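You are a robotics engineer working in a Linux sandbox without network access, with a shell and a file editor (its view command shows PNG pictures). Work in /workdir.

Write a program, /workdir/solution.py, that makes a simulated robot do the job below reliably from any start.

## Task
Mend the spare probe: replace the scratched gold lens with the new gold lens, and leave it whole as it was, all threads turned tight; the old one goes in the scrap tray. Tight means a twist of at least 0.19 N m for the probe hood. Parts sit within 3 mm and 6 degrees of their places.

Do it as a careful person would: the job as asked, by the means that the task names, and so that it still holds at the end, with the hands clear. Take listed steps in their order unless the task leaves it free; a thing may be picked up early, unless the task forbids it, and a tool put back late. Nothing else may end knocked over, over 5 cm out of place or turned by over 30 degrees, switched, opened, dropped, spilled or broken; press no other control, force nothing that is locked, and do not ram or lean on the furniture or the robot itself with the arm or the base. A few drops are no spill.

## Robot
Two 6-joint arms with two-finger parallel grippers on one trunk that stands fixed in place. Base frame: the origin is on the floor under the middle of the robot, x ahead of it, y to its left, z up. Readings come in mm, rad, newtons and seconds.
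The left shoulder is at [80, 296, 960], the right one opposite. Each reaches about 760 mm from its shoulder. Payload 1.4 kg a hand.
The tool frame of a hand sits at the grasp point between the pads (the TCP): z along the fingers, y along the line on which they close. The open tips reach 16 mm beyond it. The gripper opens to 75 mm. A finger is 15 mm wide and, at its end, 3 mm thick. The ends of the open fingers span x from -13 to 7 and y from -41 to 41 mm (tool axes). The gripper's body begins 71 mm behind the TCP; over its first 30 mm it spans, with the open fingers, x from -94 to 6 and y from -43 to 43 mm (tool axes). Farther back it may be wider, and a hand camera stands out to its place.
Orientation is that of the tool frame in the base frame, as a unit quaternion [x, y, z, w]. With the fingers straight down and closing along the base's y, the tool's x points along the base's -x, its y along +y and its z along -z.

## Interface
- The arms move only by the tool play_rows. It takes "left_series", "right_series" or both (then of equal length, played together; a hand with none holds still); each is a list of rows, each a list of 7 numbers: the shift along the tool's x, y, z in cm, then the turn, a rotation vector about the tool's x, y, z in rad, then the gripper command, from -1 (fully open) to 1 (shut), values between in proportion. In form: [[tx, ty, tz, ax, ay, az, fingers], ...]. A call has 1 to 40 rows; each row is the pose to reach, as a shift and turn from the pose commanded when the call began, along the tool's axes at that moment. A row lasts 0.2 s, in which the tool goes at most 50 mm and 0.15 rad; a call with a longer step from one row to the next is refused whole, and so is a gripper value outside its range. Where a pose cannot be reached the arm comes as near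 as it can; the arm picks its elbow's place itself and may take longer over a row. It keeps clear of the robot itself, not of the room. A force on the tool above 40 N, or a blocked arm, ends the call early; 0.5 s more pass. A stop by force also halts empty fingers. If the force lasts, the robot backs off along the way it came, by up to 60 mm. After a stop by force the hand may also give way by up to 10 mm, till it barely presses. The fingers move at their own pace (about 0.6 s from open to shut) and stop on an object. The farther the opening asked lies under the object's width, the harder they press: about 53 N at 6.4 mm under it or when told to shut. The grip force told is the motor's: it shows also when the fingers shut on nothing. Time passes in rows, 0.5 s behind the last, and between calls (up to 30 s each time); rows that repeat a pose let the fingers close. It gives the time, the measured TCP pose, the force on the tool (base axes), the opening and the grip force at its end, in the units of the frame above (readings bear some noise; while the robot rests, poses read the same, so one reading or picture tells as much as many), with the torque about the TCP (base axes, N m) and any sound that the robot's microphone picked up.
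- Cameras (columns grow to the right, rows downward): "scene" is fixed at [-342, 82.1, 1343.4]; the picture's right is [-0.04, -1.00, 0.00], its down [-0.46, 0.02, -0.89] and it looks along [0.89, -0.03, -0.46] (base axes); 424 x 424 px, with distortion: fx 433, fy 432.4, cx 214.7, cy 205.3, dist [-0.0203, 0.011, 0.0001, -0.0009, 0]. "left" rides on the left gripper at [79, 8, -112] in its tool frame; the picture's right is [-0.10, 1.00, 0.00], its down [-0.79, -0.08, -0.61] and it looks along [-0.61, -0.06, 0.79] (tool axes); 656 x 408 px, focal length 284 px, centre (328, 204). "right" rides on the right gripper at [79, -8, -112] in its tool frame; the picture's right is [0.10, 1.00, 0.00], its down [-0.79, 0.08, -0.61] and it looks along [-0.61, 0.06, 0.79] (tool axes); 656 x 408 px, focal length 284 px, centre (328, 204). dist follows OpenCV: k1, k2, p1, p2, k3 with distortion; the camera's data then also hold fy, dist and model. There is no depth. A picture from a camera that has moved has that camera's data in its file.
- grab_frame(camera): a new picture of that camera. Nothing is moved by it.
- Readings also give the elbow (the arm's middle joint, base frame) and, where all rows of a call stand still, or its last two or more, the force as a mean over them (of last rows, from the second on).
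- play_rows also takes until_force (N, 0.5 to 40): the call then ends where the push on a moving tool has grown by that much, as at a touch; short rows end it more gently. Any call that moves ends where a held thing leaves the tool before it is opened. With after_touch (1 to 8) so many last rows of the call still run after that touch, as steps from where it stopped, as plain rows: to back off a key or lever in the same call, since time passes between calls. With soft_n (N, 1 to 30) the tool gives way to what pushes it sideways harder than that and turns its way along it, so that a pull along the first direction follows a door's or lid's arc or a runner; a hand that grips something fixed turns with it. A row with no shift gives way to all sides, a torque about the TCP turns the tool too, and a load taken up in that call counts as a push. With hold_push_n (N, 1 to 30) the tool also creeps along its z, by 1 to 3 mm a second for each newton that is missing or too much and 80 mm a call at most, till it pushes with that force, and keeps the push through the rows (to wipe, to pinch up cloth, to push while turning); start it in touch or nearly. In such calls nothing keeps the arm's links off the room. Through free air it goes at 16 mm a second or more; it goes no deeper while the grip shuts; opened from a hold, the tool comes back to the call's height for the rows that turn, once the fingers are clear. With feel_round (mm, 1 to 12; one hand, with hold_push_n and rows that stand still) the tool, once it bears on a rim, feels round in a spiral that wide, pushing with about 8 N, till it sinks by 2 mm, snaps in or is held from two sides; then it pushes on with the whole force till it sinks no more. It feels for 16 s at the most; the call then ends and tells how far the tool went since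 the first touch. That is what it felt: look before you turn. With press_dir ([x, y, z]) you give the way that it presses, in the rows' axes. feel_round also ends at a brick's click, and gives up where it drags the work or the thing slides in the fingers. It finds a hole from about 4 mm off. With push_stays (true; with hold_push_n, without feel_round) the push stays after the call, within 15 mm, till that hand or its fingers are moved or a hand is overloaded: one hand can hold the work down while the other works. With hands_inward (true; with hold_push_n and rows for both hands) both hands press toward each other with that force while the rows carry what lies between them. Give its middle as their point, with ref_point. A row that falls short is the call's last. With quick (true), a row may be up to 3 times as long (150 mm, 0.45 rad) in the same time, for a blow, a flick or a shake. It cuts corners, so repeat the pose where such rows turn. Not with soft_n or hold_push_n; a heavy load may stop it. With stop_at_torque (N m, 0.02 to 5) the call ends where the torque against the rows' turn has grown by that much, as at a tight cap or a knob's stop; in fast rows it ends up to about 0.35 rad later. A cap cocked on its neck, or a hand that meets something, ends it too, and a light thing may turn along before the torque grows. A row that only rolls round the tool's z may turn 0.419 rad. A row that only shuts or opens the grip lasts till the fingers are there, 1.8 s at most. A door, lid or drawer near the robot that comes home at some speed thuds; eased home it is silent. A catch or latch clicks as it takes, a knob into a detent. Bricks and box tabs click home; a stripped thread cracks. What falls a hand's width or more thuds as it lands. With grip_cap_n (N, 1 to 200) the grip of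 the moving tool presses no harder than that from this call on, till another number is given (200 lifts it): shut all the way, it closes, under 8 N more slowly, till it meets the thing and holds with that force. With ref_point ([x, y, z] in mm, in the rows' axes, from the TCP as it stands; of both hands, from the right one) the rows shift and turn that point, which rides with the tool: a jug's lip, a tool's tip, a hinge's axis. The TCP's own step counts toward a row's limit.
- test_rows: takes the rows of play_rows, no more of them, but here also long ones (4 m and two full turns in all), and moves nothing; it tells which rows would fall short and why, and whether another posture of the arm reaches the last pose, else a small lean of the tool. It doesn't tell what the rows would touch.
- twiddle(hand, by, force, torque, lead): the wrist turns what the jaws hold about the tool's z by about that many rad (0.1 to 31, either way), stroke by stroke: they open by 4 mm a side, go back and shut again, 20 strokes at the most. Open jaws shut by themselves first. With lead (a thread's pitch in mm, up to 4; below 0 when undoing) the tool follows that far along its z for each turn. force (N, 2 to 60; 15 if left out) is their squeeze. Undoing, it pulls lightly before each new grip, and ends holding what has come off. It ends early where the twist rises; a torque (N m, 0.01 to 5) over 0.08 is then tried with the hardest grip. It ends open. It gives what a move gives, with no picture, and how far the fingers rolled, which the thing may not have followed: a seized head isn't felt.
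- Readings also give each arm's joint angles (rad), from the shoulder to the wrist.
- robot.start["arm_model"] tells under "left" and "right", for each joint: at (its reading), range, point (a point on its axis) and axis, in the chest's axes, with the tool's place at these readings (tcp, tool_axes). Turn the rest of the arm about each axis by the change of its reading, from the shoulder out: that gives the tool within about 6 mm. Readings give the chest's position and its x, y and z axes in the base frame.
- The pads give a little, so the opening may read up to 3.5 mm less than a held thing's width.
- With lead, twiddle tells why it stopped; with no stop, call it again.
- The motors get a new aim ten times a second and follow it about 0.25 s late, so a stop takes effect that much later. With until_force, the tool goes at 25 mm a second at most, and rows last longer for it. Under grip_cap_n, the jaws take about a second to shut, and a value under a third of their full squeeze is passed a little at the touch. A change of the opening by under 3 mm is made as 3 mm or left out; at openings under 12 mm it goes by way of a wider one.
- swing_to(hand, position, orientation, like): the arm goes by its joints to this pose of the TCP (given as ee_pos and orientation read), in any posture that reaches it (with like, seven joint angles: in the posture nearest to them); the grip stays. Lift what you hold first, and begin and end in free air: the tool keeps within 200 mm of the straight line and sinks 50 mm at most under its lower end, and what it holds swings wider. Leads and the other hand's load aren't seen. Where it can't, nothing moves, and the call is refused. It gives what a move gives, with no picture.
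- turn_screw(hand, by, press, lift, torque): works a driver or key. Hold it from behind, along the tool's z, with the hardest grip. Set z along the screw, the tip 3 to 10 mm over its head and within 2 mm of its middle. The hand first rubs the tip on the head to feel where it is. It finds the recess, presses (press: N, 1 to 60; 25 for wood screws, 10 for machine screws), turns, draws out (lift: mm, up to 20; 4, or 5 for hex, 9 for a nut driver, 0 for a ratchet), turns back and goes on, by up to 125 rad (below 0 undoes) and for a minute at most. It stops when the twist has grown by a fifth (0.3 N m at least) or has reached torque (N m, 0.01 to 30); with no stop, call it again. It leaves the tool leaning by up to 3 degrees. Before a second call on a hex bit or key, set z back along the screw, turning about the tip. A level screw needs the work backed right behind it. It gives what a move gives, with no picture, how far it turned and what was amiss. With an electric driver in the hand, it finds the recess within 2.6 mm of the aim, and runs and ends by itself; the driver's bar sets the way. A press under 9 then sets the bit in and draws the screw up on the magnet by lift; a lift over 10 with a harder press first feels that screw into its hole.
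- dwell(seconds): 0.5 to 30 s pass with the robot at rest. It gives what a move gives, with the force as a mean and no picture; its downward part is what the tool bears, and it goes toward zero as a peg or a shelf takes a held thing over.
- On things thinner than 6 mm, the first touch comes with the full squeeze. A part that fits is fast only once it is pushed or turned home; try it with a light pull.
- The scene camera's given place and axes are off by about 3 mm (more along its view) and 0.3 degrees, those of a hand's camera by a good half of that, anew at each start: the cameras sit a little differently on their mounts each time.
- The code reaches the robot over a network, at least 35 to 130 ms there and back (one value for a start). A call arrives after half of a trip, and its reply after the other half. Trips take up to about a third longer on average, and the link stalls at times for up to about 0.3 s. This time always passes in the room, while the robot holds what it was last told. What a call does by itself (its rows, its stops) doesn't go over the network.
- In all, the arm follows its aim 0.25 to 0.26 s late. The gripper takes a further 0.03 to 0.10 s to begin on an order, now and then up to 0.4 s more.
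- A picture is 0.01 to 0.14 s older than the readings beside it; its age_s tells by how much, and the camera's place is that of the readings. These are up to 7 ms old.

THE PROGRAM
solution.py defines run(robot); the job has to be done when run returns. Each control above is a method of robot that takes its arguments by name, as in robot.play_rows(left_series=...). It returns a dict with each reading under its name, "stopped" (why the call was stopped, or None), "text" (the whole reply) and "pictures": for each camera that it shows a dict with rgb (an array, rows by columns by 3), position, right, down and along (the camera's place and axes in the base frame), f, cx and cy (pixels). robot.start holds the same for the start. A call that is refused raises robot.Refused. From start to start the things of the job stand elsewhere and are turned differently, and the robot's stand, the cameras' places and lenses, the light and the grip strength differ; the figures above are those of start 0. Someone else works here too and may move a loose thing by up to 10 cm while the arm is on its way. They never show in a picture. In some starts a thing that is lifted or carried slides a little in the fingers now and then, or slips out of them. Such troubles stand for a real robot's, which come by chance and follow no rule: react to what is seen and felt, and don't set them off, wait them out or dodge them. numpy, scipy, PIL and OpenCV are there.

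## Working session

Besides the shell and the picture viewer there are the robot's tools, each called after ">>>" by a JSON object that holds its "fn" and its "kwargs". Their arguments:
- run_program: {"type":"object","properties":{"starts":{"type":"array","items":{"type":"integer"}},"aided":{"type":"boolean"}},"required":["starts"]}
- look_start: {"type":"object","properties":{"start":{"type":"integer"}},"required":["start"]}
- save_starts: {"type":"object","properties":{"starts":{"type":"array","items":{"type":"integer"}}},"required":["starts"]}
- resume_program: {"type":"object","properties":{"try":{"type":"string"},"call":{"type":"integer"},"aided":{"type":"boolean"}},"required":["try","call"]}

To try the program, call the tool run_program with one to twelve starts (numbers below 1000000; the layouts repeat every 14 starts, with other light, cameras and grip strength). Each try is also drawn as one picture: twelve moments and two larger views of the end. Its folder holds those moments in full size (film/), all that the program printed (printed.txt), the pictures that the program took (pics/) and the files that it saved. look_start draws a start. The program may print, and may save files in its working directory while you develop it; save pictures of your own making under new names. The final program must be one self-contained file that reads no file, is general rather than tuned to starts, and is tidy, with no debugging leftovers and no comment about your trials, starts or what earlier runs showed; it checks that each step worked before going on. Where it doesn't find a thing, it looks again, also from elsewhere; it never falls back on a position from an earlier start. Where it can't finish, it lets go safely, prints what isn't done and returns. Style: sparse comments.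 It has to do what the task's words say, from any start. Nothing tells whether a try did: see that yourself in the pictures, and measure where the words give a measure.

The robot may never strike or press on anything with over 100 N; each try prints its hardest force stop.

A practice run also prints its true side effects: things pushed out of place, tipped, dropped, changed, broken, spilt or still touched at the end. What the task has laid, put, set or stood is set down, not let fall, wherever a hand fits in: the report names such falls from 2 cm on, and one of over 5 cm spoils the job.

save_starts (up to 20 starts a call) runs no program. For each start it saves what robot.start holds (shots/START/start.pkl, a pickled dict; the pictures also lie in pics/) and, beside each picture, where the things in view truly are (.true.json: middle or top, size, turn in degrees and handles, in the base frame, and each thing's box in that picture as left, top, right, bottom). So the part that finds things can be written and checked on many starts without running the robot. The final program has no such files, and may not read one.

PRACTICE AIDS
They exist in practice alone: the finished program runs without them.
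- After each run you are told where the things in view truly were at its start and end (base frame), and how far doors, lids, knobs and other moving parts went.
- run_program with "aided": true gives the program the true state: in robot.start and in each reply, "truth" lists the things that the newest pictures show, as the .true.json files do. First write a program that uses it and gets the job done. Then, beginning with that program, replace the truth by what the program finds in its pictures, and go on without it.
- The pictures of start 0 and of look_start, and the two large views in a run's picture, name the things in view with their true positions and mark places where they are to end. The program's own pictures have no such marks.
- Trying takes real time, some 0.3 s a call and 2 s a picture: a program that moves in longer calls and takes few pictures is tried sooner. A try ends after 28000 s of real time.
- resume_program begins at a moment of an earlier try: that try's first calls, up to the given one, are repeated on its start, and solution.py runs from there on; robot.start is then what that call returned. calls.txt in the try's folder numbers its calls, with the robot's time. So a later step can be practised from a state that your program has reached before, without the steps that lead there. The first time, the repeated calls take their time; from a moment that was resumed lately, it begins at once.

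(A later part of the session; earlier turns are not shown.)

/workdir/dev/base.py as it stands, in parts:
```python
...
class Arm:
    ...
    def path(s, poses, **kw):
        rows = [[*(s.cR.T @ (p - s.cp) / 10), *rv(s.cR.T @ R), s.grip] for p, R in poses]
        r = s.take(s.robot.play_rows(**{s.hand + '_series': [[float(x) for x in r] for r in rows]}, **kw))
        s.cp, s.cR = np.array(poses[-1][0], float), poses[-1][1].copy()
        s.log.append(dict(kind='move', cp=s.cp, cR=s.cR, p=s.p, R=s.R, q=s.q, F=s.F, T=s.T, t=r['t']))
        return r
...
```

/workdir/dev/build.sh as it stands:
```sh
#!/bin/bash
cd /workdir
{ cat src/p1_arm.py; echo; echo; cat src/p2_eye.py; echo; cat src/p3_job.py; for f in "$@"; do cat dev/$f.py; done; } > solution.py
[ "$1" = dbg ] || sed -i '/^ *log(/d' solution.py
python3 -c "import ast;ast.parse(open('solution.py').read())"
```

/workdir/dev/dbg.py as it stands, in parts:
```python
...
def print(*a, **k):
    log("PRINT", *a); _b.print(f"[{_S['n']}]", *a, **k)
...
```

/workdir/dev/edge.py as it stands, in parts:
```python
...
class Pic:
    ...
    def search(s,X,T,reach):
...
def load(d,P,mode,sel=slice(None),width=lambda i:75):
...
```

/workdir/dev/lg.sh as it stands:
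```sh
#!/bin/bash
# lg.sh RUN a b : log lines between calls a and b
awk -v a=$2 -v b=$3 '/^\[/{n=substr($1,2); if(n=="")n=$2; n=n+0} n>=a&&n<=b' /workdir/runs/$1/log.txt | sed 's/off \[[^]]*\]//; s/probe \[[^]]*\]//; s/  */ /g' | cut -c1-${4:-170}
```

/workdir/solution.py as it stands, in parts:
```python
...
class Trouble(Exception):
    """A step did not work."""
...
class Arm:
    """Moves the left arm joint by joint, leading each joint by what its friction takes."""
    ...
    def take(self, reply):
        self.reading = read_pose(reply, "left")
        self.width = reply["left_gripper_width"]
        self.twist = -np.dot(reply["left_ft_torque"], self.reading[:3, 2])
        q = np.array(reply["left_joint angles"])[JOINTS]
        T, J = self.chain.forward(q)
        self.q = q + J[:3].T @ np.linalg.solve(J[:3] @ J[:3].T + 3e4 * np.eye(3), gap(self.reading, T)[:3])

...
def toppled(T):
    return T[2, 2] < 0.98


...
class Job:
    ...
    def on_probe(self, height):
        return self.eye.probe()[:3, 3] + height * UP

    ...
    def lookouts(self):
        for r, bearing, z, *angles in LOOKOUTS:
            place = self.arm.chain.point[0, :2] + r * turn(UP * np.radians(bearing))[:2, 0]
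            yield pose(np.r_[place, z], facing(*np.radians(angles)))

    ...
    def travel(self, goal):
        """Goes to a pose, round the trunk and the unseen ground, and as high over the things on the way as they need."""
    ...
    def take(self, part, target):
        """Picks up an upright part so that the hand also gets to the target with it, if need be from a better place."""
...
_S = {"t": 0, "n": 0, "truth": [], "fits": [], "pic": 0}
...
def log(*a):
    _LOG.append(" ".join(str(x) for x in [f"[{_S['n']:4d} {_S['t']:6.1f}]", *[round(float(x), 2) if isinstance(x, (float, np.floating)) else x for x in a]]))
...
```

View /workdir/view/m.png

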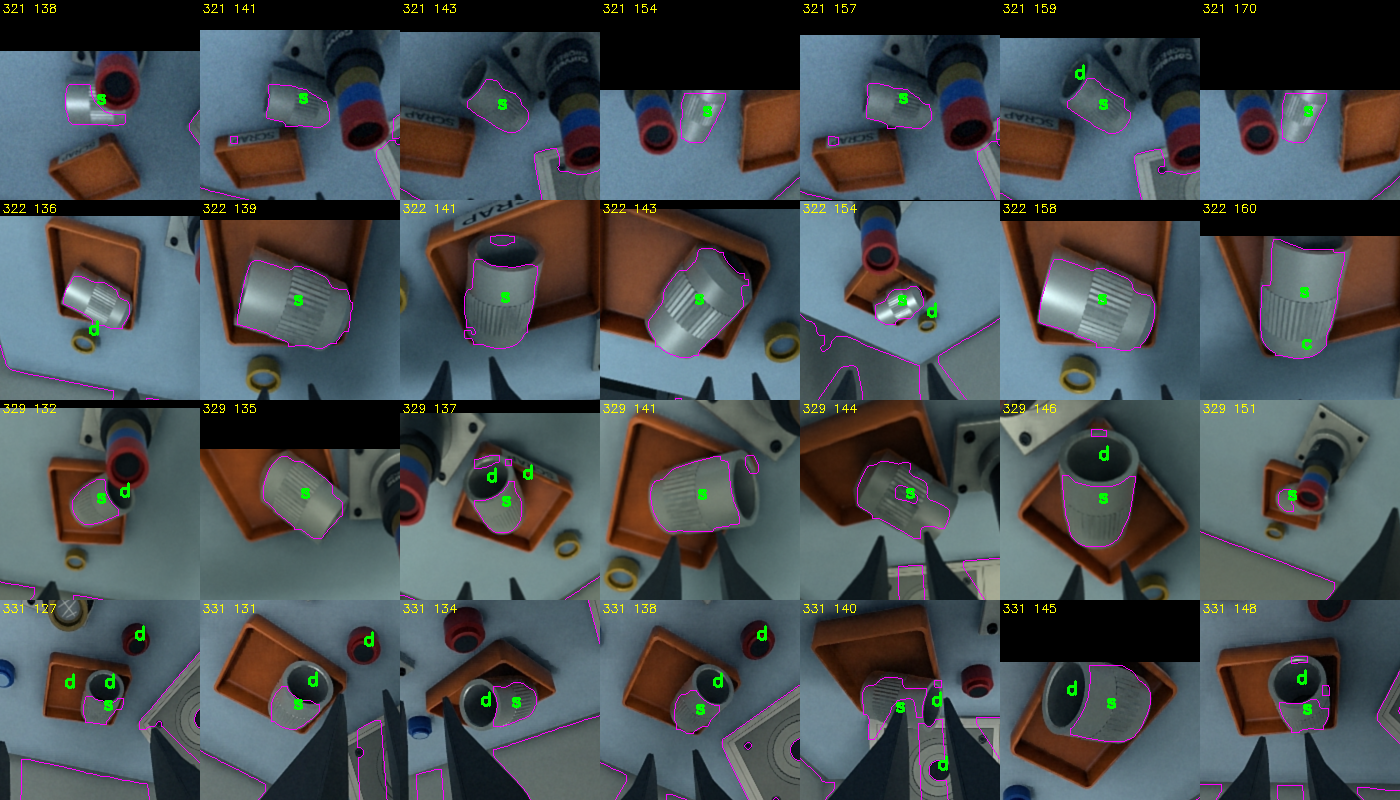

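```bash
cd /workdir; cat > dev/slip.py <<'E'


# ======================= DEV: lets parts fall at a random moment of a carry, to practise the recovery
_SL = dict(rng=None, n=0, armed=False, done=set())
_travel = Job.travel
def _tr(self, goal):
    if _SL["rng"] is None and self.probe_known:
        _SL["rng"] = np.random.default_rng(int(abs(self.eye.x[0] * 1000 + self.eye.x[1] * 77)))
    who = _sys._getframe(1).f_code.co_name
    if self.held and _SL["n"] < MAX_DROPS and (self.held.name, who) not in _SL["done"] and not toppled(self.arm.tool @ self.hold):
        _SL["done"].add((self.held.name, who))
        if _SL["rng"].random() < (P_RING if self.held.colour else P_HOOD):
            _SL["armed"] = True
    try: _travel(self, goal)
    finally: _SL["armed"] = False
Job.travel = _tr
_follow = Arm.follow
def _fo(self, goals):
    job, rng = _S["job"], _SL["rng"]
    main = _sys._getframe(1).f_code.co_name == "travel"
    if not _SL["armed"] or not main and rng.random() < 0.6:
        return _follow(self, goals)
    _SL["armed"] = False; _SL["n"] += 1
    k = int(rng.integers(1, len(goals) + 1)); real = self.robot; opened = 1 - (self.width + 14) / 37.5
    class Spy:
        Refused = real.Refused
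        def play_rows(s, left_series, **o):
            rows = [list(r) for r in left_series]
            for r in rows[max(0, len(rows) - 4):]: r[6] = opened
            return real.play_rows(left_series=rows, **o)
        def dwell(s, **k): return real.dwell(**k)
    self.robot, self.load = Spy(), 0
    try: _follow(self, goals[:k + 2])
    finally: self.robot = real
    self.grip = opened
    log("DROP", job.held.name, (self.tool @ job.hold)[:3, 3] - job.on_probe(0))
    self.take(real.dwell(seconds=1.5))
    raise Trouble("DEV drop " + job.held.name)
Arm.follow = _fo
_ns = Job.next_step
def _n(self):
    s = _ns(self)
    return None if s and s[0] == self.tighten else s
Job.next_step = _n
Job.withdraw = lambda self: self.travel(next(self.lookouts()))
MAX_DROPS, P_RING, P_HOOD = 5, 0.4, 0.8
E
dev/build.sh dbg slip; grep -n "def travel" -A3 solution.py | head
```

```text
1080:    def travel(self, goal):
1081-        """Goes to a pose, round the trunk and the unseen ground, and as high over the things on the way as they need."""
1082-        arm, X, end = self.arm, hand_points(self.arm.width), self.arm.solve(goal)
1083-        if end is None:
```

>>> {"fn": "run_program", "kwargs": {"starts": [352,353,354,355,356,357,358,359,360,361,362,363], "aided": true}}

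```text
start 352: the program ran to its end; ended at 650 s after 280 calls; force stops 0; side effects: none; picture: runs/052_start352/film.png
truly, at the start (base frame, mm): gold lens middle [598.0, 104.0, 750.0], turned -25.0 degrees; red stop ring middle [513.0, 230.0, 849.0], turned -45.0 degrees; probe hood middle [513.0, 230.0, 837.0], turned -45.0 degrees; scrap tray top [458.0, 127.0, 743.0], turned 12.0 degrees; sphere case middle [202.0, 385.0, 752.0], turned -47.0 degrees; optical flat case middle [272.0, 456.0, 749.0], turned -47.0 degrees; scrap tray middle [458.0, 127.0, 752.0], turned 12.0 degrees; brown mailer right inner wall middle [164.0, 487.0, 741.0], turned to 0.0 degrees (shut 90.0, open 0.0); leaflet middle [629.0, 441.0, 873.0], turned -45.0 degrees
truly, at the end (base frame, mm): gold lens middle [598.0, 104.0, 750.0], turned -25.0 degrees; blue lens middle [513.0, 230.0, 834.0], turned -45.0 degrees; red stop ring middle [513.0, 230.0, 849.0], turned -45.0 degrees; probe hood middle [475.0, 321.0, 774.0], turned -95.0 degrees; scratched gold lens middle [513.0, 230.0, 819.0], turned -45.0 degrees; scrap tray top [458.0, 127.0, 743.0], turned 12.0 degrees; scrap tray middle [458.0, 127.0, 752.0], turned 12.0 degrees; optical flat case middle [272.0, 456.0, 749.0], turned -47.0 degrees; sphere case middle [202.0, 385.0, 752.0], turned -47.0 degrees; leaflet middle [629.0, 441.0, 873.0], turned -45.0 degrees; brown mailer right inner wall middle [164.0, 487.0, 741.0], turned to 0.0 degrees (shut 90.0, open 0.0)
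truly, parts that move: brown mailer right inner wall turns from 90 (shut) to 0 (open) degrees: 0 at the start, 0 to 0 on the way, 0 at the end; brown mailer right wall top turns from 90 (shut) to 0 (open) degrees: 0 at the start, 0 to 0 on the way, 0 at the end; brown mailer right outer wall turns from 90 (shut) to 0 (open) degrees: -0 at the start, -0 to -0 on the way, -0 at the end; brown mailer right lid wing turns from 90 (shut) to 0 (open) degrees: 0 at the start, 0 to 0 on the way, 0 at the end
[145] Mishap: DEV drop hood.
[189] Mishap: the hood was not found.
[235] Mishap: the hood was not found.
[279] Mishap: the hood was not found.
[279] Stopped: the same step keeps failing. Not done: the hood is not on the probe; the new lens is not on the probe; the scratched lens is not in the tray; the hood is not checked as tight.

start 353: the program ran to its end; ended at 1237 s after 741 calls; force stops 0; side effects: none; picture: runs/052_start353/film.png
truly, at the start (base frame, mm): gold lens middle [543.0, -96.0, 750.0], turned 157.0 degrees; red stop ring middle [442.0, 159.0, 849.0], turned -45.0 degrees; probe hood middle [442.0, 159.0, 837.0], turned -45.0 degrees; scrap tray top [482.0, 16.0, 743.0], turned 92.0 degrees; leaflet middle [528.0, 306.0, 873.0], turned -47.0 degrees; optical flat case middle [202.0, 385.0, 749.0], turned -47.0 degrees; scrap tray middle [482.0, 16.0, 752.0], turned 92.0 degrees
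truly, at the end (base frame, mm): red stop ring middle [441.0, 159.0, 849.0], turned -44.0 degrees; probe hood middle [442.0, 159.0, 841.0], turned 136.0 degrees; scratched gold lens middle [486.0, 16.0, 754.0], turned -28.0 degrees; scrap tray top [482.0, 15.0, 743.0], turned 92.0 degrees; leaflet middle [528.0, 306.0, 873.0], turned -47.0 degrees; optical flat case middle [202.0, 385.0, 749.0], turned -47.0 degrees; scrap tray middle [482.0, 15.0, 752.0], turned 92.0 degrees
truly, parts that move: brown mailer right back ear turns from 90 (shut) to 0 (open) degrees: 0 at the start, 0 to 0 on the way, 0 at the end
[127] Mishap: DEV drop hood.
[337] Mishap: DEV drop new lens.
[439] Mishap: DEV drop blue ring.
[629] Mishap: DEV drop hood.

start 354: the program ran to its end; ended at 1726 s after 992 calls; force stops 0; side effects: none; picture: runs/052_start354/film.png
truly, at the start (base frame, mm): gold lens middle [531.0, 37.0, 750.0], turned 145.0 degrees; red stop ring middle [477.0, 194.0, 849.0], turned -45.0 degrees; probe hood middle [477.0, 194.0, 837.0], turned -45.0 degrees; scrap tray top [619.0, 124.0, 743.0], turned -45.0 degrees; optical flat case middle [237.0, 421.0, 749.0], turned -47.0 degrees; brown mailer right inner wall middle [128.0, 451.0, 741.0], turned to 0.0 degrees (shut 90.0, open 0.0); brown mailer right wall top middle [106.0, 474.0, 741.0], turned to 0.0 degrees (shut 90.0, open 0.0); leaflet middle [631.0, 454.0, 873.0], turned -45.0 degrees; scrap tray middle [619.0, 124.0, 752.0], turned -45.0 degrees; brown mailer right outer wall middle [83.0, 497.0, 741.0], turned to -0.0 degrees (shut 90.0, open 0.0)
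truly, at the end (base frame, mm): red stop ring middle [478.0, 195.0, 849.0], turned 67.0 degrees; probe hood middle [477.0, 194.0, 841.0], turned 121.0 degrees; scratched gold lens middle [619.0, 126.0, 754.0], turned -31.0 degrees; scrap tray top [619.0, 124.0, 743.0], turned -45.0 degrees; optical flat case middle [237.0, 421.0, 749.0], turned -47.0 degrees; leaflet middle [631.0, 454.0, 873.0], turned -45.0 degrees; brown mailer right inner wall middle [128.0, 451.0, 741.0], turned to 0.0 degrees (shut 90.0, open 0.0); brown mailer right wall top middle [106.0, 474.0, 741.0], turned to 0.0 degrees (shut 90.0, open 0.0); scrap tray middle [619.0, 124.0, 752.0], turned -45.0 degrees; brown mailer right outer wall middle [83.0, 497.0, 741.0], turned to -0.0 degrees (shut 90.0, open 0.0); brown mailer right back ear middle [135.0, 561.0, 741.0], turned to 0.0 degrees (shut 90.0, open 0.0)
truly, parts that move: brown mailer right inner wall turns from 90 (shut) to 0 (open) degrees: 0 at the start, 0 to 0 on the way, 0 at the end; brown mailer right wall top turns from 90 (shut) to 0 (open) degrees: 0 at the start, 0 to 0 on the way, 0 at the end; brown mailer right outer wall turns from 90 (shut) to 0 (open) degrees: -0 at the start, -0 to -0 on the way, -0 at the end; brown mailer right back ear turns from 90 (shut) to 0 (open) degrees: 0 at the start, 0 to 0 on the way, 0 at the end; brown mailer right front ear turns from 90 (shut) to 0 (open) degrees: -0 at the start, -0 to -0 on the way, -0 at the end; brown mailer right lid wing turns from 90 (shut) to 0 (open) degrees: 0 at the start, 0 to 0 on the way, 0 at the end
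[135] Mishap: DEV drop hood.
[220] Mishap: DEV drop red ring.
[328] Mishap: DEV drop scratched lens.
[441] Mishap: the new lens is not where it was.
[546] Mishap: DEV drop blue ring.
[744] Mishap: DEV drop red ring.

start 355: the program ran to its end; ended at 594 s after 271 calls; force stops 0; side effects: pr hood on the floor; picture: runs/052_start355/film.png
truly, at the start (base frame, mm): gold lens middle [413.0, -30.0, 750.0], turned 18.0 degrees; red stop ring middle [477.0, 124.0, 849.0], turned -45.0 degrees; probe hood middle [477.0, 124.0, 837.0], turned -45.0 degrees; scrap tray top [571.0, 61.0, 743.0], turned -84.0 degrees; sphere case middle [166.0, 279.0, 752.0], turned -47.0 degrees; optical flat case middle [237.0, 350.0, 749.0], turned -47.0 degrees; scrap tray middle [571.0, 61.0, 752.0], turned -84.0 degrees; leaflet middle [671.0, 282.0, 873.0], turned -58.0 degrees
truly, at the end (base frame, mm): gold lens middle [413.0, -30.0, 750.0], turned 18.0 degrees; blue lens middle [477.0, 124.0, 834.0], turned -45.0 degrees; red stop ring middle [477.0, 124.0, 849.0], turned -45.0 degrees; scratched gold lens middle [477.0, 124.0, 819.0], turned -45.0 degrees; scrap tray top [571.0, 61.0, 743.0], turned -84.0 degrees; brown mailer right back ear middle [135.0, 490.0, 741.0], turned to 0.0 degrees (shut 90.0, open 0.0); brown mailer right inner wall middle [128.0, 381.0, 741.0], turned to 0.0 degrees (shut 90.0, open 0.0); brown mailer right lid wing middle [186.0, 556.0, 741.0], turned to 0.0 degrees (shut 90.0, open 0.0); optical flat case middle [237.0, 350.0, 749.0], turned -47.0 degrees; brown mailer back wall middle [59.0, 568.0, 741.0], turned to -0.0 degrees (shut 90.0, open 0.0); brown mailer middle [0.0, 509.0, 741.0], turned -45.0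 degrees; brown mailer lid middle [116.0, 625.0, 741.0], turned to -0.0 degrees (shut 90.0, open 0.0); sphere case middle [166.0, 279.0, 752.0], turned -47.0 degrees; brown mailer tuck flap middle [171.0, 680.0, 741.0], turned to -0.0 degrees (shut 90.0, open 0.0); brown mailer front wall middle [-58.0, 451.0, 741.0], turned to 0.0 degrees (shut 90.0, open 0.0); brown mailer left back ear middle [-19.0, 644.0, 741.0], turned to 0.0 degrees (shut 90.0, open 0.0)
truly, parts that move: brown mailer right back ear turns from 90 (shut) to 0 (open) degrees: 0 at the start, 0 to 0 on the way, 0 at the end; brown mailer right lid wing turns from 90 (shut) to 0 (open) degrees: 0 at the start, 0 to 0 on the way, 0 at the end; brown mailer right inner wall turns from 90 (shut) to 0 (open) degrees: 0 at the start, 0 to 0 on the way, 0 at the end; brown mailer tuck flap turns from 90 (shut) to 0 (open) degrees: -0 at the start, -0 to -0 on the way, -0 at the end; brown mailer lid turns from 90 (shut) to 0 (open) degrees: -0 at the start, -0 to -0 on the way, -0 at the end; brown mailer back wall turns from 90 (shut) to 0 (open) degrees: -0 at the start, -0 to -0 on the way, -0 at the end; brown mailer left lid wing turns from 90 (shut) to 0 (open) degrees: 0 at the start, 0 to 0 on the way, 0 at the end; brown mailer right outer wall turns from 90 (shut) to 0 (open) degrees: -0 at the start, -0 to -0 on the way, -0 at the end
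[136] Mishap: DEV drop hood.
[178] Mishap: the hood was not found.
[224] Mishap: the hood was not found.
[270] Mishap: the hood was not found.
[270] Stopped: the same step keeps failing. Not done: the hood is not on the probe; the new lens is not on the probe; the scratched lens is not in the tray; the hood is not checked as tight.

start 356: the program ran to its end; ended at 1399 s after 809 calls; force stops 0; side effects: none; picture: runs/052_start356/film.png
truly, at the start (base frame, mm): gold lens middle [563.0, 77.0, 750.0], turned -58.0 degrees; red stop ring middle [513.0, 159.0, 849.0], turned -45.0 degrees; probe hood middle [513.0, 159.0, 837.0], turned -45.0 degrees; scrap tray top [514.0, -56.0, 743.0], turned -112.0 degrees; scrap tray middle [514.0, -56.0, 752.0], turned -112.0 degrees; sphere case middle [202.0, 315.0, 752.0], turned -47.0 degrees; optical flat case middle [272.0, 385.0, 749.0], turned -47.0 degrees; brown mailer right inner wall middle [164.0, 416.0, 741.0], turned to 0.0 degrees (shut 90.0, open 0.0); brown mailer right wall top middle [141.0, 439.0, 741.0], turned to 0.0 degrees (shut 90.0, open 0.0); leaflet middle [620.0, 306.0, 873.0], turned -47.0 degrees; brown mailer right outer wall middle [118.0, 461.0, 741.0], turned to -0.0 degrees (shut 90.0, open 0.0); brown mailer right back ear middle [170.0, 525.0, 741.0], turned to 0.0 degrees (shut 90.0, open 0.0); brown mailer right lid wing middle [221.0, 592.0, 741.0], turned to 0.0 degrees (shut 90.0, open 0.0)
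truly, at the end (base frame, mm): red stop ring middle [513.0, 159.0, 849.0], turned -25.0 degrees; probe hood middle [513.0, 159.0, 841.0], turned 95.0 degrees; scratched gold lens middle [515.0, -59.0, 754.0], turned -38.0 degrees; scrap tray top [514.0, -56.0, 743.0], turned -112.0 degrees; scrap tray middle [514.0, -56.0, 752.0], turned -112.0 degrees; optical flat case middle [272.0, 385.0, 749.0], turned -47.0 degrees; sphere case middle [202.0, 315.0, 752.0], turned -47.0 degrees; leaflet middle [620.0, 306.0, 873.0], turned -47.0 degrees; brown mailer right inner wall middle [164.0, 416.0, 741.0], turned to 0.0 degrees (shut 90.0, open 0.0); brown mailer right wall top middle [141.0, 439.0, 741.0], turned to 0.0 degrees (shut 90.0, open 0.0); brown mailer right outer wall middle [118.0, 461.0, 741.0], turned to -0.0 degrees (shut 90.0, open 0.0); brown mailer right back ear middle [170.0, 525.0, 741.0], turned to 0.0 degrees (shut 90.0, open 0.0); brown mailer right lid wing middle [221.0, 592.0, 741.0], turned to 0.0 degrees (shut 90.0, open 0.0)
truly, parts that move: brown mailer right inner wall turns from 90 (shut) to 0 (open) degrees: 0 at the start, 0 to 0 on the way, 0 at the end; brown mailer right wall top turns from 90 (shut) to 0 (open) degrees: 0 at the start, 0 to 0 on the way, 0 at the end; brown mailer right outer wall turns from 90 (shut) to 0 (open) degrees: -0 at the start, -0 to -0 on the way, -0 at the end; brown mailer right back ear turns from 90 (shut) to 0 (open) degrees: 0 at the start, 0 to 0 on the way, 0 at the end; brown mailer right lid wing turns from 90 (shut) to 0 (open) degrees: 0 at the start, 0 to 0 on the way, 0 at the end
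[127] Mishap: DEV drop hood.
[502] Mishap: DEV drop red ring.
[638] Mishap: DEV drop hood.

start 357: the program ran to its end; ended at 1193 s after 636 calls; force stops 0; side effects: none; picture: runs/052_start357/film.png
truly, at the start (base frame, mm): gold lens middle [576.0, 11.0, 750.0], turned -172.0 degrees; probe hood middle [442.0, 159.0, 837.0], turned -45.0 degrees; scrap tray top [509.0, 81.0, 743.0], turned 147.0 degrees; leaflet middle [601.0, 392.0, 873.0], turned -46.0 degrees; scrap tray middle [509.0, 81.0, 752.0], turned 147.0 degrees; brown mailer right outer wall middle [48.0, 461.0, 741.0], turned to -0.0 degrees (shut 90.0, open 0.0)
truly, at the end (base frame, mm): gold lens middle [542.0, 61.0, 758.0], turned -157.0 degrees; red stop ring middle [529.0, 235.0, 750.0], turned -32.0 degrees; probe hood middle [363.0, 80.0, 772.0], turned -148.0 degrees; scratched gold lens middle [510.0, 84.0, 754.0], turned 11.0 degrees; scrap tray top [514.0, 77.0, 743.0], turned 149.0 degrees; leaflet middle [601.0, 392.0, 873.0], turned -46.0 degrees; scrap tray middle [514.0, 77.0, 752.0], turned 149.0 degrees; brown mailer right back ear middle [99.0, 525.0, 741.0], turned to 0.0 degrees (shut 90.0, open 0.0); brown mailer right outer wall middle [48.0, 461.0, 741.0], turned to -0.0 degrees (shut 90.0, open 0.0)
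truly, parts that move: brown mailer right outer wall turns from 90 (shut) to 0 (open) degrees: -0 at the start, -0 to -0 on the way, -0 at the end; brown mailer right back ear turns from 90 (shut) to 0 (open) degrees: 0 at the start, 0 to 0 on the way, 0 at the end; brown mailer right front ear turns from 90 (shut) to 0 (open) degrees: -0 at the start, -0 to -0 on the way, -0 at the end; brown mailer right lid wing turns from 90 (shut) to 0 (open) degrees: 0 at the start, 0 to 0 on the way, 0 at the end; brown mailer back wall turns from 90 (shut) to 0 (open) degrees: -0 at the start, -0 to -0 on the way, -0 at the end; brown mailer lid turns from 90 (shut) to 0 (open) degrees: -0 at the start, -0 to -0 on the way, -0 at the end; brown mailer right inner wall turns from 90 (shut) to 0 (open) degrees: 0 at the start, 0 to 0 on the way, 0 at the end
[127] Mishap: DEV drop hood.
[230] Mishap: it slipped out of the fingers.
[372] Mishap: DEV drop blue ring.
[440] Mishap: DEV drop scratched lens.
[546] Mishap: DEV drop new lens.
[571] Mishap: the new lens was not found.
[603] Mishap: the new lens was not found.
[635] Mishap: the new lens was not found.
[635] Stopped: the same step keeps failing. Not done: the blue ring is not on the probe; the red ring is not on the probe; the hood is not on the probe; the new lens is not on the probe; the hood is not checked as tight.

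start 358: the program ran to its end; ended at 1671 s after 928 calls; force stops 0; side effects: none; picture: runs/052_start358/film.png
truly, at the start (base frame, mm): gold lens middle [498.0, 64.0, 750.0], turned -98.0 degrees; red stop ring middle [407.0, 124.0, 849.0], turned -45.0 degrees; probe hood middle [407.0, 124.0, 837.0], turned -45.0 degrees; scrap tray top [384.0, -74.0, 743.0], turned -79.0 degrees; scrap tray middle [384.0, -74.0, 752.0], turned -79.0 degrees; leaflet middle [571.0, 369.0, 873.0], turned -47.0 degrees; brown mailer right inner wall middle [58.0, 381.0, 741.0], turned to 0.0 degrees (shut 90.0, open 0.0); brown mailer right wall top middle [35.0, 403.0, 741.0], turned to 0.0 degrees (shut 90.0, open 0.0)
truly, at the end (base frame, mm): red stop ring middle [407.0, 123.0, 849.0], turned -179.0 degrees; probe hood middle [407.0, 124.0, 841.0], turned 138.0 degrees; scratched gold lens middle [389.0, -78.0, 754.0], turned -10.0 degrees; scrap tray top [384.0, -74.0, 743.0], turned -79.0 degrees; scrap tray middle [384.0, -74.0, 752.0], turned -79.0 degrees; leaflet middle [571.0, 369.0, 873.0], turned -47.0 degrees; brown mailer right inner wall middle [58.0, 381.0, 741.0], turned to 0.0 degrees (shut 90.0, open 0.0); brown mailer right wall top middle [35.0, 403.0, 741.0], turned to 0.0 degrees (shut 90.0, open 0.0)
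truly, parts that move: brown mailer right inner wall turns from 90 (shut) to 0 (open) degrees: 0 at the start, 0 to 0 on the way, 0 at the end; brown mailer right wall top turns from 90 (shut) to 0 (open) degrees: 0 at the start, 0 to 0 on the way, 0 at the end; brown mailer right outer wall turns from 90 (shut) to 0 (open) degrees: -0 at the start, -0 to -0 on the way, -0 at the end; brown mailer right lid wing turns from 90 (shut) to 0 (open) degrees: 0 at the start, 0 to 0 on the way, 0 at the end; brown mailer right front ear turns from 90 (shut) to 0 (open) degrees: -0 at the start, -0 to -0 on the way, -0 at the end
[170] Mishap: DEV drop red ring.
[276] Mishap: DEV drop scratched lens.
[418] Mishap: DEV drop new lens.
[610] Mishap: DEV drop blue ring.
[740] Mishap: DEV drop red ring.

start 359: the program ran to its end; ended at 1890 s after 1051 calls; force stops 0; side effects: pr scrap was pushed out of place; picture: runs/052_start359/film.png
truly, at the start (base frame, mm): gold lens middle [434.0, 3.0, 750.0], turned -13.0 degrees; red stop ring middle [442.0, 159.0, 849.0], turned -45.0 degrees; probe hood middle [442.0, 159.0, 837.0], turned -45.0 degrees; scrap tray top [547.0, 127.0, 743.0], turned 57.0 degrees; leaflet middle [605.0, 387.0, 873.0], turned -50.0 degrees; scrap tray middle [547.0, 127.0, 752.0], turned 57.0 degrees; brown mailer right outer wall middle [48.0, 461.0, 741.0], turned to -0.0 degrees (shut 90.0, open 0.0)
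truly, at the end (base frame, mm): red stop ring middle [441.0, 159.0, 849.0], turned 61.0 degrees; probe hood middle [442.0, 159.0, 841.0], turned -165.0 degrees; scratched gold lens middle [499.0, 248.0, 757.0], turned -115.0 degrees; scrap tray top [464.0, 233.0, 749.0], turned -7.0 degrees; scrap tray middle [465.0, 233.0, 757.0], turned -7.0 degrees; leaflet middle [605.0, 387.0, 873.0], turned -50.0 degrees; brown mailer right back ear middle [99.0, 525.0, 741.0], turned to 0.0 degrees (shut 90.0, open 0.0); brown mailer right outer wall middle [48.0, 461.0, 741.0], turned to -0.0 degrees (shut 90.0, open 0.0); brown mailer right lid wing middle [151.0, 592.0, 741.0], turned to 0.0 degrees (shut 90.0, open 0.0)
truly, parts that move: brown mailer right outer wall turns from 90 (shut) to 0 (open) degrees: -0 at the start, -0 to -0 on the way, -0 at the end; brown mailer right back ear turns from 90 (shut) to 0 (open) degrees: 0 at the start, 0 to 0 on the way, 0 at the end; brown mailer right lid wing turns from 90 (shut) to 0 (open) degrees: 0 at the start, 0 to 0 on the way, 0 at the end; brown mailer right front ear turns from 90 (shut) to 0 (open) degrees: -0 at the start, -0 to -0 on the way, -0 at the end; brown mailer right inner wall turns from 90 (shut) to 0 (open) degrees: 0 at the start, 0 to 0 on the way, 0 at the end
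[172] Mishap: DEV drop red ring.
[350] Mishap: the blue ring is not where it was.
[483] Mishap: DEV drop red ring.
[524] Mishap: the hand cannot get at the red ring.
[573] Mishap: the hand cannot get at the red ring.
[622] Mishap: the hand cannot get at the red ring.
[715] Mishap: the red ring does not come to rest at the table's height.
[734] Mishap: the red ring is not as it was put.
[854] Mishap: DEV drop hood.

start 360: the program ran to its end; ended at 2051 s after 1122 calls; force stops 0; side effects: cal leaflet was pushed out of place; picture: runs/052_start360/film.png
truly, at the start (base frame, mm): gold lens middle [383.0, 70.0, 750.0], turned -92.0 degrees; red stop ring middle [477.0, 124.0, 849.0], turned -45.0 degrees; probe hood middle [477.0, 124.0, 837.0], turned -45.0 degrees; scrap tray top [569.0, 61.0, 743.0], turned -113.0 degrees; optical flat case middle [237.0, 350.0, 749.0], turned -47.0 degrees; sphere case middle [166.0, 279.0, 752.0], turned -47.0 degrees; brown mailer right inner wall middle [128.0, 381.0, 741.0], turned to 0.0 degrees (shut 90.0, open 0.0); scrap tray middle [569.0, 61.0, 752.0], turned -113.0 degrees; leaflet middle [632.0, 331.0, 873.0], turned -56.0 degrees; brown mailer right back ear middle [135.0, 490.0, 741.0], turned to 0.0 degrees (shut 90.0, open 0.0); brown mailer right lid wing middle [186.0, 556.0, 741.0], turned to 0.0 degrees (shut 90.0, open 0.0)
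truly, at the end (base frame, mm): red stop ring middle [478.0, 125.0, 849.0], turned -45.0 degrees; probe hood middle [477.0, 124.0, 841.0], turned -7.0 degrees; scratched gold lens middle [577.0, 58.0, 754.0], turned -18.0 degrees; scrap tray top [569.0, 61.0, 743.0], turned -113.0 degrees; optical flat case middle [234.0, 352.0, 749.0], turned -41.0 degrees; leaflet middle [643.0, 323.0, 873.0], turned -58.0 degrees; sphere case middle [166.0, 279.0, 752.0], turned -47.0 degrees; scrap tray middle [569.0, 61.0, 752.0], turned -113.0 degrees; brown mailer right inner wall middle [114.0, 373.0, 742.0], turned to -0.0 degrees (shut 90.0, open 0.0); brown mailer right lid wing middle [169.0, 549.0, 742.0], turned to 0.0 degrees (shut 90.0, open 0.0)
truly, parts that move: brown mailer right inner wall turns from 90 (shut) to 0 (open) degrees: 0 at the start, 0 to 0 on the way, -0 at the end; brown mailer right back ear turns from 90 (shut) to 0 (open) degrees: 0 at the start, 0 to 0 on the way, 0 at the end; brown mailer right lid wing turns from 90 (shut) to 0 (open) degrees: 0 at the start, 0 to 0 on the way, 0 at the end; brown mailer tuck flap turns from 90 (shut) to 0 (open) degrees: -0 at the start, -0 to -0 on the way, 0 at the end; brown mailer lid turns from 90 (shut) to 0 (open) degrees: -0 at the start, -0 to -0 on the way, -0 at the end; brown mailer back wall turns from 90 (shut) to 0 (open) degrees: -0 at the start, -0 to -0 on the way, 0 at the end; brown mailer left lid wing turns from 90 (shut) to 0 (open) degrees: 0 at the start, 0 to 0 on the way, 0 at the end; brown mailer left back ear turns from 90 (shut) to 0 (open) degrees: 0 at the start, 0 to 0 on the way, 0 at the end
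[128] Mishap: DEV drop hood.
[170] Mishap: the hood was not found.
[219] Mishap: the hood is not where it was.
[265] Mishap: stopped in row 21 (left hand): the arm was blocked (forearm on something outside); the commanded pose is now the measured one.
[309] Mishap: the hood was not found.
[482] Mishap: DEV drop blue ring.
[688] Mishap: DEV drop blue ring.
[890] Mishap: DEV drop hood.

start 361: the program ran to its end; ended at 1198 s after 667 calls; force stops 0; side effects: none; picture: runs/052_start361/film.png
truly, at the start (base frame, mm): gold lens middle [497.0, 185.0, 750.0], turned -5.0 degrees; red stop ring middle [407.0, 124.0, 849.0], turned -45.0 degrees; probe hood middle [407.0, 124.0, 837.0], turned -45.0 degrees; scrap tray top [513.0, 72.0, 743.0], turned 128.0 degrees; leaflet middle [548.0, 364.0, 873.0], turned -37.0 degrees; scrap tray middle [513.0, 72.0, 752.0], turned 128.0 degrees
truly, at the end (base frame, mm): red stop ring middle [407.0, 123.0, 849.0], turned 14.0 degrees; probe hood middle [407.0, 124.0, 841.0], turned 138.0 degrees; scratched gold lens middle [516.0, 71.0, 754.0], turned -61.0 degrees; scrap tray top [514.0, 72.0, 743.0], turned 128.0 degrees; leaflet middle [548.0, 364.0, 873.0], turned -37.0 degrees; scrap tray middle [514.0, 72.0, 752.0], turned 128.0 degrees
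truly, parts that move: brown mailer right lid wing turns from 90 (shut) to 0 (open) degrees: 0 at the start, 0 to 0 on the way, 0 at the end
[118] Mishap: DEV drop hood.
[204] Mishap: DEV drop red ring.
[275] Mishap: DEV drop blue ring.
[489] Mishap: DEV drop red ring.

start 362: the program ran to its end; ended at 1706 s after 969 calls; force stops 0; side effects: none; picture: runs/052_start362/film.png
truly, at the start (base frame, mm): gold lens middle [471.0, 49.0, 750.0], turned -157.0 degrees; red stop ring middle [407.0, 124.0, 849.0], turned -45.0 degrees; probe hood middle [407.0, 124.0, 837.0], turned -45.0 degrees; scrap tray top [316.0, 54.0, 743.0], turned 8.0 degrees; scrap tray middle [316.0, 54.0, 752.0], turned 8.0 degrees; leaflet middle [620.0, 294.0, 873.0], turned -52.0 degrees; brown mailer right inner wall middle [58.0, 381.0, 741.0], turned to 0.0 degrees (shut 90.0, open 0.0)
truly, at the end (base frame, mm): red stop ring middle [406.0, 124.0, 849.0], turned 126.0 degrees; probe hood middle [407.0, 124.0, 841.0], turned 138.0 degrees; scratched gold lens middle [317.0, 52.0, 754.0], turned -95.0 degrees; scrap tray top [316.0, 54.0, 743.0], turned 8.0 degrees; leaflet middle [632.0, 302.0, 873.0], turned -53.0 degrees; scrap tray middle [316.0, 54.0, 752.0], turned 8.0 degrees; brown mailer right inner wall middle [58.0, 381.0, 741.0], turned to 0.0 degrees (shut 90.0, open 0.0)
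truly, parts that move: brown mailer right inner wall turns from 90 (shut) to 0 (open) degrees: 0 at the start, 0 to 0 on the way, 0 at the end; brown mailer right outer wall turns from 90 (shut) to 0 (open) degrees: -0 at the start, -0 to -0 on the way, -0 at the end; brown mailer right lid wing turns from 90 (shut) to 0 (open) degrees: 0 at the start, 0 to 0 on the way, 0 at the end; brown mailer right front ear turns from 90 (shut) to 0 (open) degrees: -0 at the start, -0 to -0 on the way, -0 at the end; brown mailer front wall turns from 90 (shut) to 0 (open) degrees: 0 at the start, 0 to 0 on the way, 0 at the end
[133] Mishap: DEV drop hood.
[258] Mishap: DEV drop blue ring.
[358] Mishap: it slipped out of the fingers.
[484] Mishap: the blue ring is not where it was.
[537] Mishap: the hand does not get down to the blue ring.
[591] Mishap: the hand does not get down to the blue ring.
[643] Mishap: the hand does not get down to the blue ring.
[693] Mishap: the blue ring is not where it was.
[820] Mishap: DEV drop red ring.

start 363: the program ran to its end; ended at 560 s after 261 calls; force stops 0; side effects: pr hood on the floor; picture: runs/052_start363/film.png
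truly, at the start (base frame, mm): gold lens middle [468.0, 166.0, 750.0], turned -168.0 degrees; probe hood middle [513.0, 88.0, 837.0], turned -45.0 degrees; optical flat case middle [272.0, 315.0, 749.0], turned -47.0 degrees; leaflet middle [612.0, 332.0, 873.0], turned -57.0 degrees
truly, at the end (base frame, mm): gold lens middle [468.0, 166.0, 750.0], turned -168.0 degrees; blue lens middle [512.0, 88.0, 834.0], turned -45.0 degrees; red stop ring middle [512.0, 88.0, 849.0], turned -45.0 degrees; probe hood middle [199.0, -206.0, 22.0], turned -2.0 degrees; scratched gold lens middle [512.0, 88.0, 819.0], turned -45.0 degrees; scrap tray top [634.0, -21.0, 743.0], turned -91.0 degrees; optical flat case middle [272.0, 315.0, 749.0], turned -47.0 degrees; sphere case middle [202.0, 244.0, 752.0], turned -47.0 degrees; leaflet middle [612.0, 332.0, 873.0], turned -57.0 degrees
truly, parts that move: brown mailer right lid wing turns from 90 (shut) to 0 (open) degrees: 0 at the start, 0 to 0 on the way, 0 at the end; brown mailer right inner wall turns from 90 (shut) to 0 (open) degrees: 0 at the start, 0 to 0 on the way, 0 at the end; brown mailer right wall top turns from 90 (shut) to 0 (open) degrees: 0 at the start, 0 to 0 on the way, 0 at the end; brown mailer right outer wall turns from 90 (shut) to 0 (open) degrees: -0 at the start, -0 to -0 on the way, -0 at the end; brown mailer right back ear turns from 90 (shut) to 0 (open) degrees: 0 at the start, 0 to 0 on the way, 0 at the end; brown mailer back wall turns from 90 (shut) to 0 (open) degrees: -0 at the start, -0 to -0 on the way, -0 at the end; brown mailer lid turns from 90 (shut) to 0 (open) degrees: -0 at the start, -0 to -0 on the way, -0 at the end
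[143] Mishap: DEV drop hood.
[187] Mishap: the hood was not found.
[220] Mishap: the hood was not found.
[260] Mishap: the hood was not found.
[260] Stopped: the same step keeps failing. Not done: the hood is not on the probe; the new lens is not on the probe; the scratched lens is not in the tray; the hood is not checked as tight.
```

```bash
cd /workdir; python3 - <<'E'
import glob,re,pickle,os,numpy as np
np.set_printoptions(precision=0,suppress=True)
N={"hood": "probe hood", "red ring": "red stop ring", "blue ring": "blue lens", "scratched lens": "scratched gold lens", "new lens": "gold lens"}
def nums(s): return np.array([float(x) for x in re.findall(r'-?\d+\.?\d*',s)])
for r in sorted(glob.glob('runs/0*')):
    if not os.path.exists(r+'/log.txt') or not os.path.exists(r+'/plays.pkl'): continue
    L=open(r+'/log.txt').read().split('\n'); P=None; part=None; probe=None; drop=False
    for i,l in enumerate(L):
        if m:=re.search(r'>> (?:take|stand_up) ([a-z ]+)',l): part=m[1].strip(); drop=False
        if m:=re.search(r'probe \[ *([\d.]+) +([\d.]+)',l): probe=np.array([float(m[1]),float(m[2]),740])
        forced='DROP' in l and r[5:8]=='052'
        if 'DROP' in l: drop=True
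        if ('slipped out' in l and not drop) or forced:
            if part!='hood' or '023_start6' in r: continue
            n=int(re.match(r'\[ *(\d+)',l)[1]); P=P or pickle.load(open(r+'/plays.pkl','rb'))
            p=[p for p in P if p['n']<=n][-1]; out=None
            for l2 in L[i:i+25]:
                if m:=re.search(r'T %s: (\[[^]]*\]).*tilt (\d+)'%N[part],l2): out=(nums(m[1])-probe,m[2]); break
            print('F' if forced else 'N',r[5:],n,part,np.array(p['tool'])-probe,'->',out)
E
```

```text
N 017_start101 111 hood [ -2.   2. 151.] -> (array([ -9.,  -3., 167.]), '0')
N 017_start102 133 hood [-82. 102.  78.] -> (array([-54., 110.,  32.]), '0')
N 031_start213 464 hood [-86. -66. 137.] -> (array([-207.,  114.,   22.]), '90')
N 031_start214 491 hood [ -6. 162. 100.] -> (array([  2., 169.,  32.]), '0')
N 038_start249 122 hood [ -3.   0. 197.] -> (array([ 14.,  -3., 101.]), '0')
N 040_start247 123 hood [ -2.  -0. 152.] -> (array([-11.,   1., 168.]), '0')
N 040_start248 172 hood [-114.   81.  112.] -> (array([-43., 144.,  22.]), '90')
N 040_start252 167 hood [-100.   78.   77.] -> (array([-92., 113.,  22.]), '90')
N 041_start256 158 hood [-101.  -69.   86.] -> (array([-111., -143.,   22.]), '90')
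N 041_start256 246 hood [-98. -75.  83.] -> (array([ -86., -136.,   22.]), '90')
N 042_start261 484 hood [-88. -76. 147.] -> (array([-98., -82.,  32.]), '0')
N 042_start267 128 hood [-106.  -49.  115.] -> (array([-120.,   -4.,   22.]), '90')
F 052_start352 144 hood [-34.  45. 194.] -> (array([-17.,  91.,  34.]), '139')
F 052_start353 126 hood [ -3.   0. 197.] -> (array([ -8.,  -4., 101.]), '0')
F 052_start353 628 hood [-50. -59. 190.] -> (array([-99., -79.,  32.]), '0')
F 052_start354 134 hood [ 20.  32. 193.] -> (array([ -6.,   5., 101.]), '0')
F 052_start355 135 hood [-71. -45. 191.] -> (array([-810., -509., -718.]), '90')
F 052_start356 126 hood [-34. -42. 200.] -> (array([-59., -75.,  22.]), '90')
F 052_start356 637 hood [ -8.   3. 191.] -> (array([-117., -131.,   22.]), '90')
F 052_start357 126 hood [-68. -57. 194.] -> (array([105., -76.,  36.]), '124')
N 052_start357 230 hood [-80. -73. 110.] -> (array([-127.,   43.,   22.]), '90')
F 052_start359 853 hood [-80. -84. 105.] -> (array([ -59., -108.,   22.]), '90')
F 052_start360 127 hood [-62.  66. 195.] -> (array([-179.,  203.,   22.]), '90')
F 052_start360 889 hood [-12.  15. 195.] -> (array([-112.,  218.,   32.]), '180')
F 052_start361 117 hood [ -5.   2. 191.] -> (array([ 16.,  -4., 101.]), '0')
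F 052_start362 132 hood [ -3.   2. 194.] -> (array([ -4.,   4., 101.]), '0')
F 052_start363 142 hood [-108.  -44.  171.] -> (array([-310., -290., -718.]), '90')
```

```bash
cd /workdir; dev/lg.sh 052_start352 140 190 130 | grep "DROP\|T probe hood\|votes\|evidence\|identified"; echo; dev/lg.sh 052_start357 540 572 130 | grep "DROP\|T gold\|T scr\|votes\|evidence\|identified"; echo; dev/lg.sh 052_start360 120 400 150 | grep "DROP\|T probe hood\|votes\|evidence\|identified\|PRINT\|way\|>> stand\|refit" | head -60
```

```text
 T probe hood: [512.0, 229.0, 906.0] z[873.0, 938.0] tilt 0 yaw 125.0 
[ 144 318.6] DROP hood [-30. 46. 216.5]
 T probe hood: [475.0, 321.0, 774.0] z[729.0, 818.0] tilt 139 yaw -95.0 
[ 170 364.1] votes [461. 297.3 740. ] 4 of 16
[ 181 391.1] evidence -24.7 [489.3 313.7 761. ] [ 0.9 -0.4 0. ]
[ 181 391.1] evidence 18.25 [440.1 338. 749.8] [-0.4 0.5 -0.7]
[ 181 391.1] identified hood [461. 297.3 740. ] None
[ 181 391.1] votes [448.3 326.6 740. ] 3 of 12
[ 188 422.4] evidence -25.2 [466.9 341.5 760.6] [0.8 0.6 0. ]
[ 188 422.4] evidence 14.25 [440.3 338.9 752. ] [-0.4 0.5 -0.8]
[ 188 422.4] identified hood [448.3 326.6 740. ] None
[ 188 422.4] votes [723.5 244. 740. ] 2 of 9
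[ 189 439.2] identified hood [723.5 244. 740. ] None

 T gold lens: [575.0, 11.0, 760.0] z[750.0, 771.0] tilt 1 yaw -171.0
[ 545 1023.6] DROP new lens [ 83.3 -67.8 97.4]
 T scratched gold lens: [510.0, 84.0, 754.0] z[744.0, 765.0] tilt 0 yaw 11.0 
 T gold lens: [542.0, 61.0, 758.0] z[736.0, 780.0] tilt 43 yaw -157.0

 T probe hood: [477.0, 124.0, 907.0] z[875.0, 940.0] tilt 0 yaw 140.0 
[ 127 285.9] DROP hood [-57.1 64.6 217.3]
[ 128 288.0] PRINT Mishap: DEV drop hood.
 T probe hood: [283.0, 325.0, 762.0] z[737.0, 787.0] tilt 90 yaw -136.0
[ 153 330.4] votes [457.7 403. 740. ] 1 of 9
[ 160 350.0] evidence 3.35 [438. 454.4 765.9] [-0.5 0.9 0. ]
[ 160 350.0] evidence -18.19 [503. 408.8 798.7] [0.5 0.5 0.7]
[ 160 350.0] identified hood [457.7 403. 740. ] None
[ 160 350.0] votes [620.7 140.4 740. ] 1 of 8
[ 163 367.1] identified hood [620.7 140.4 740. ] None
[ 163 367.1] votes [221.2 343.3 740. ] 1 of 7
[ 170 384.2] evidence -23.2 [203.2 334.8 748.8] [-0.7 -0.7 0. ]
[ 170 384.2] evidence -6.49 [216. 360.8 793.9] [0.6 0.7 0.4]
[ 170 384.2] identified hood [221.2 343.3 740. ] None
[ 170 384.2] PRINT Mishap: the hood was not found.
[ 195 438.2] votes [219.6 343. 740. ] 2 of 11
[ 202 455.5] evidence -25.45 [197. 370.3 768.8] [-0.9 0.5 0. ]
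[ 202 455.5] evidence -8.7 [212.6 363.8 794. ] [0.6 0.7 0.4]
[ 202 455.5] identified hood [219.6 343. 740. ] None
[ 202 455.5] votes [458.1 402.6 740. ] 2 of 9
[ 209 478.8] evidence 35.4 [433.3 450.6 771.2] [-0.5 0.8 0. ]
[ 209 478.8] identified hood [458.1 402.6 740. ] (array([433.3, 450.6, 771.2]), array([-0.5, 0.8, 0. ]))
[ 216 498.5] >> stand_up hood
[ 216 498.5] way True 0.71 6.69 [372. 208. 740.] -48.0
[ 216 498.5] way relay 7.11 9.02 [396. 232. 740.] -3.0
[ 219 507.5] refit hood 0.31 col [433.3 450.6 771.2] None
[ 219 507.5] PRINT Mishap: the hood is not where it was.
[ 244 551.0] votes [460.2 407.3 740. ] 1 of 7
[ 251 570.6] evidence 2.65 [439.4 454.8 767.2] [-0.5 0.9 0. ]
[ 251 570.6] evidence 4.75 [448.8 409.3 749.8] [-0.6 -0.4 -0.7]
[ 251 570.6] identified hood [460.2 407.3 740. ] None
[ 251 570.6] votes [396.2 603.7 740. ] 1 of 6
[ 258 596.1] identified hood [396.2 603.7 740. ] None
[ 258 596.1] votes [493.5 641.6 740. ] 1 of 5
[ 265 611.8] PRINT Mishap: stopped in row 21 (left hand): the arm was blocked (forearm on something outside); the commanded pose is now the measured o
[ 290 657.0] votes [460. 407.1 740. ] 3 of 11
[ 297 676.8] evidence -21.28 [462. 394.4 798. ] [0. 0. 1.]
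[ 297 676.8] evidence 1.25 [468.8 375.9 760.9] [-0.5 -0.5 -0.7]
[ 297 676.8] identified hood [460. 407.1 740. ] None
[ 297 676.8] votes [532.8 525.3 740. ] 1 of 8
[ 302 688.5] identified hood [532.8 525.3 740. ] None
[ 302 688.5] votes [433.9 432.1 740. ] 1 of 7
[ 309 702.9] identified hood [433.9 432.1 740. ] None
[ 309 702.9] PRINT Mishap: the hood was not found.
[ 334 746.9] votes [476. 412. 740.] 3 of 12
[ 341 766.6] evidence 1.0 [452.7 456.8 774.4] [-0.5 0.9 0. ]
[ 341 766.6] evidence -14.63 [468.4 431.6 790.9] [0.2 0.8 0.6]
[ 341 766.6] identified hood [476. 412. 740.] None
[ 341 766.6] votes [531.7 523.8 740. ] 1 of 9
[ 346 786.4] identified hood [531.7 523.8 740. ] None
[ 346 786.4] votes [276.2 346.9 740. ] 1 of 8
[ 353 803.1] evidence 41.48 [291. 299.1 758.8] [ 0.7 -0.7 0. ]
[ 353 803.1] identified hood [276.2 346.9 740. ] (array([291. , 299.1, 758.8]), array([ 0.7, -0.7, 0. ]))
[ 360 825.3] >> stand_up hood
[ 360 825.3] way True 12.0 8.02 [372. 208. 740.] 52.0
[ 363 832.5] refit hood 0.81 col [291. 299.1 758.8] (array([286.9, 303.5, 763.1]), array([ 0.7, -0.7, 0. ]))
[ 369 841.4] refit hood 0.78 col [286.9 303.5 763.1] (array([287.1, 303.2, 763.7]), array([ 0.7, -0.7, 0. ]))
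[ 374 847.8] refit hood 0.77 col [287.1 303.2 763.7] (array([287.1, 303.1, 764. ]), array([ 0.7, -0.7, 0. ]))
 T probe hood: [287.0, 326.0, 783.0] z[757.0, 809.0] tilt 89 yaw -139.0
 T probe hood: [387.0, 208.0, 806.0] z[771.0, 840.0] tilt 5 yaw -127.0
```

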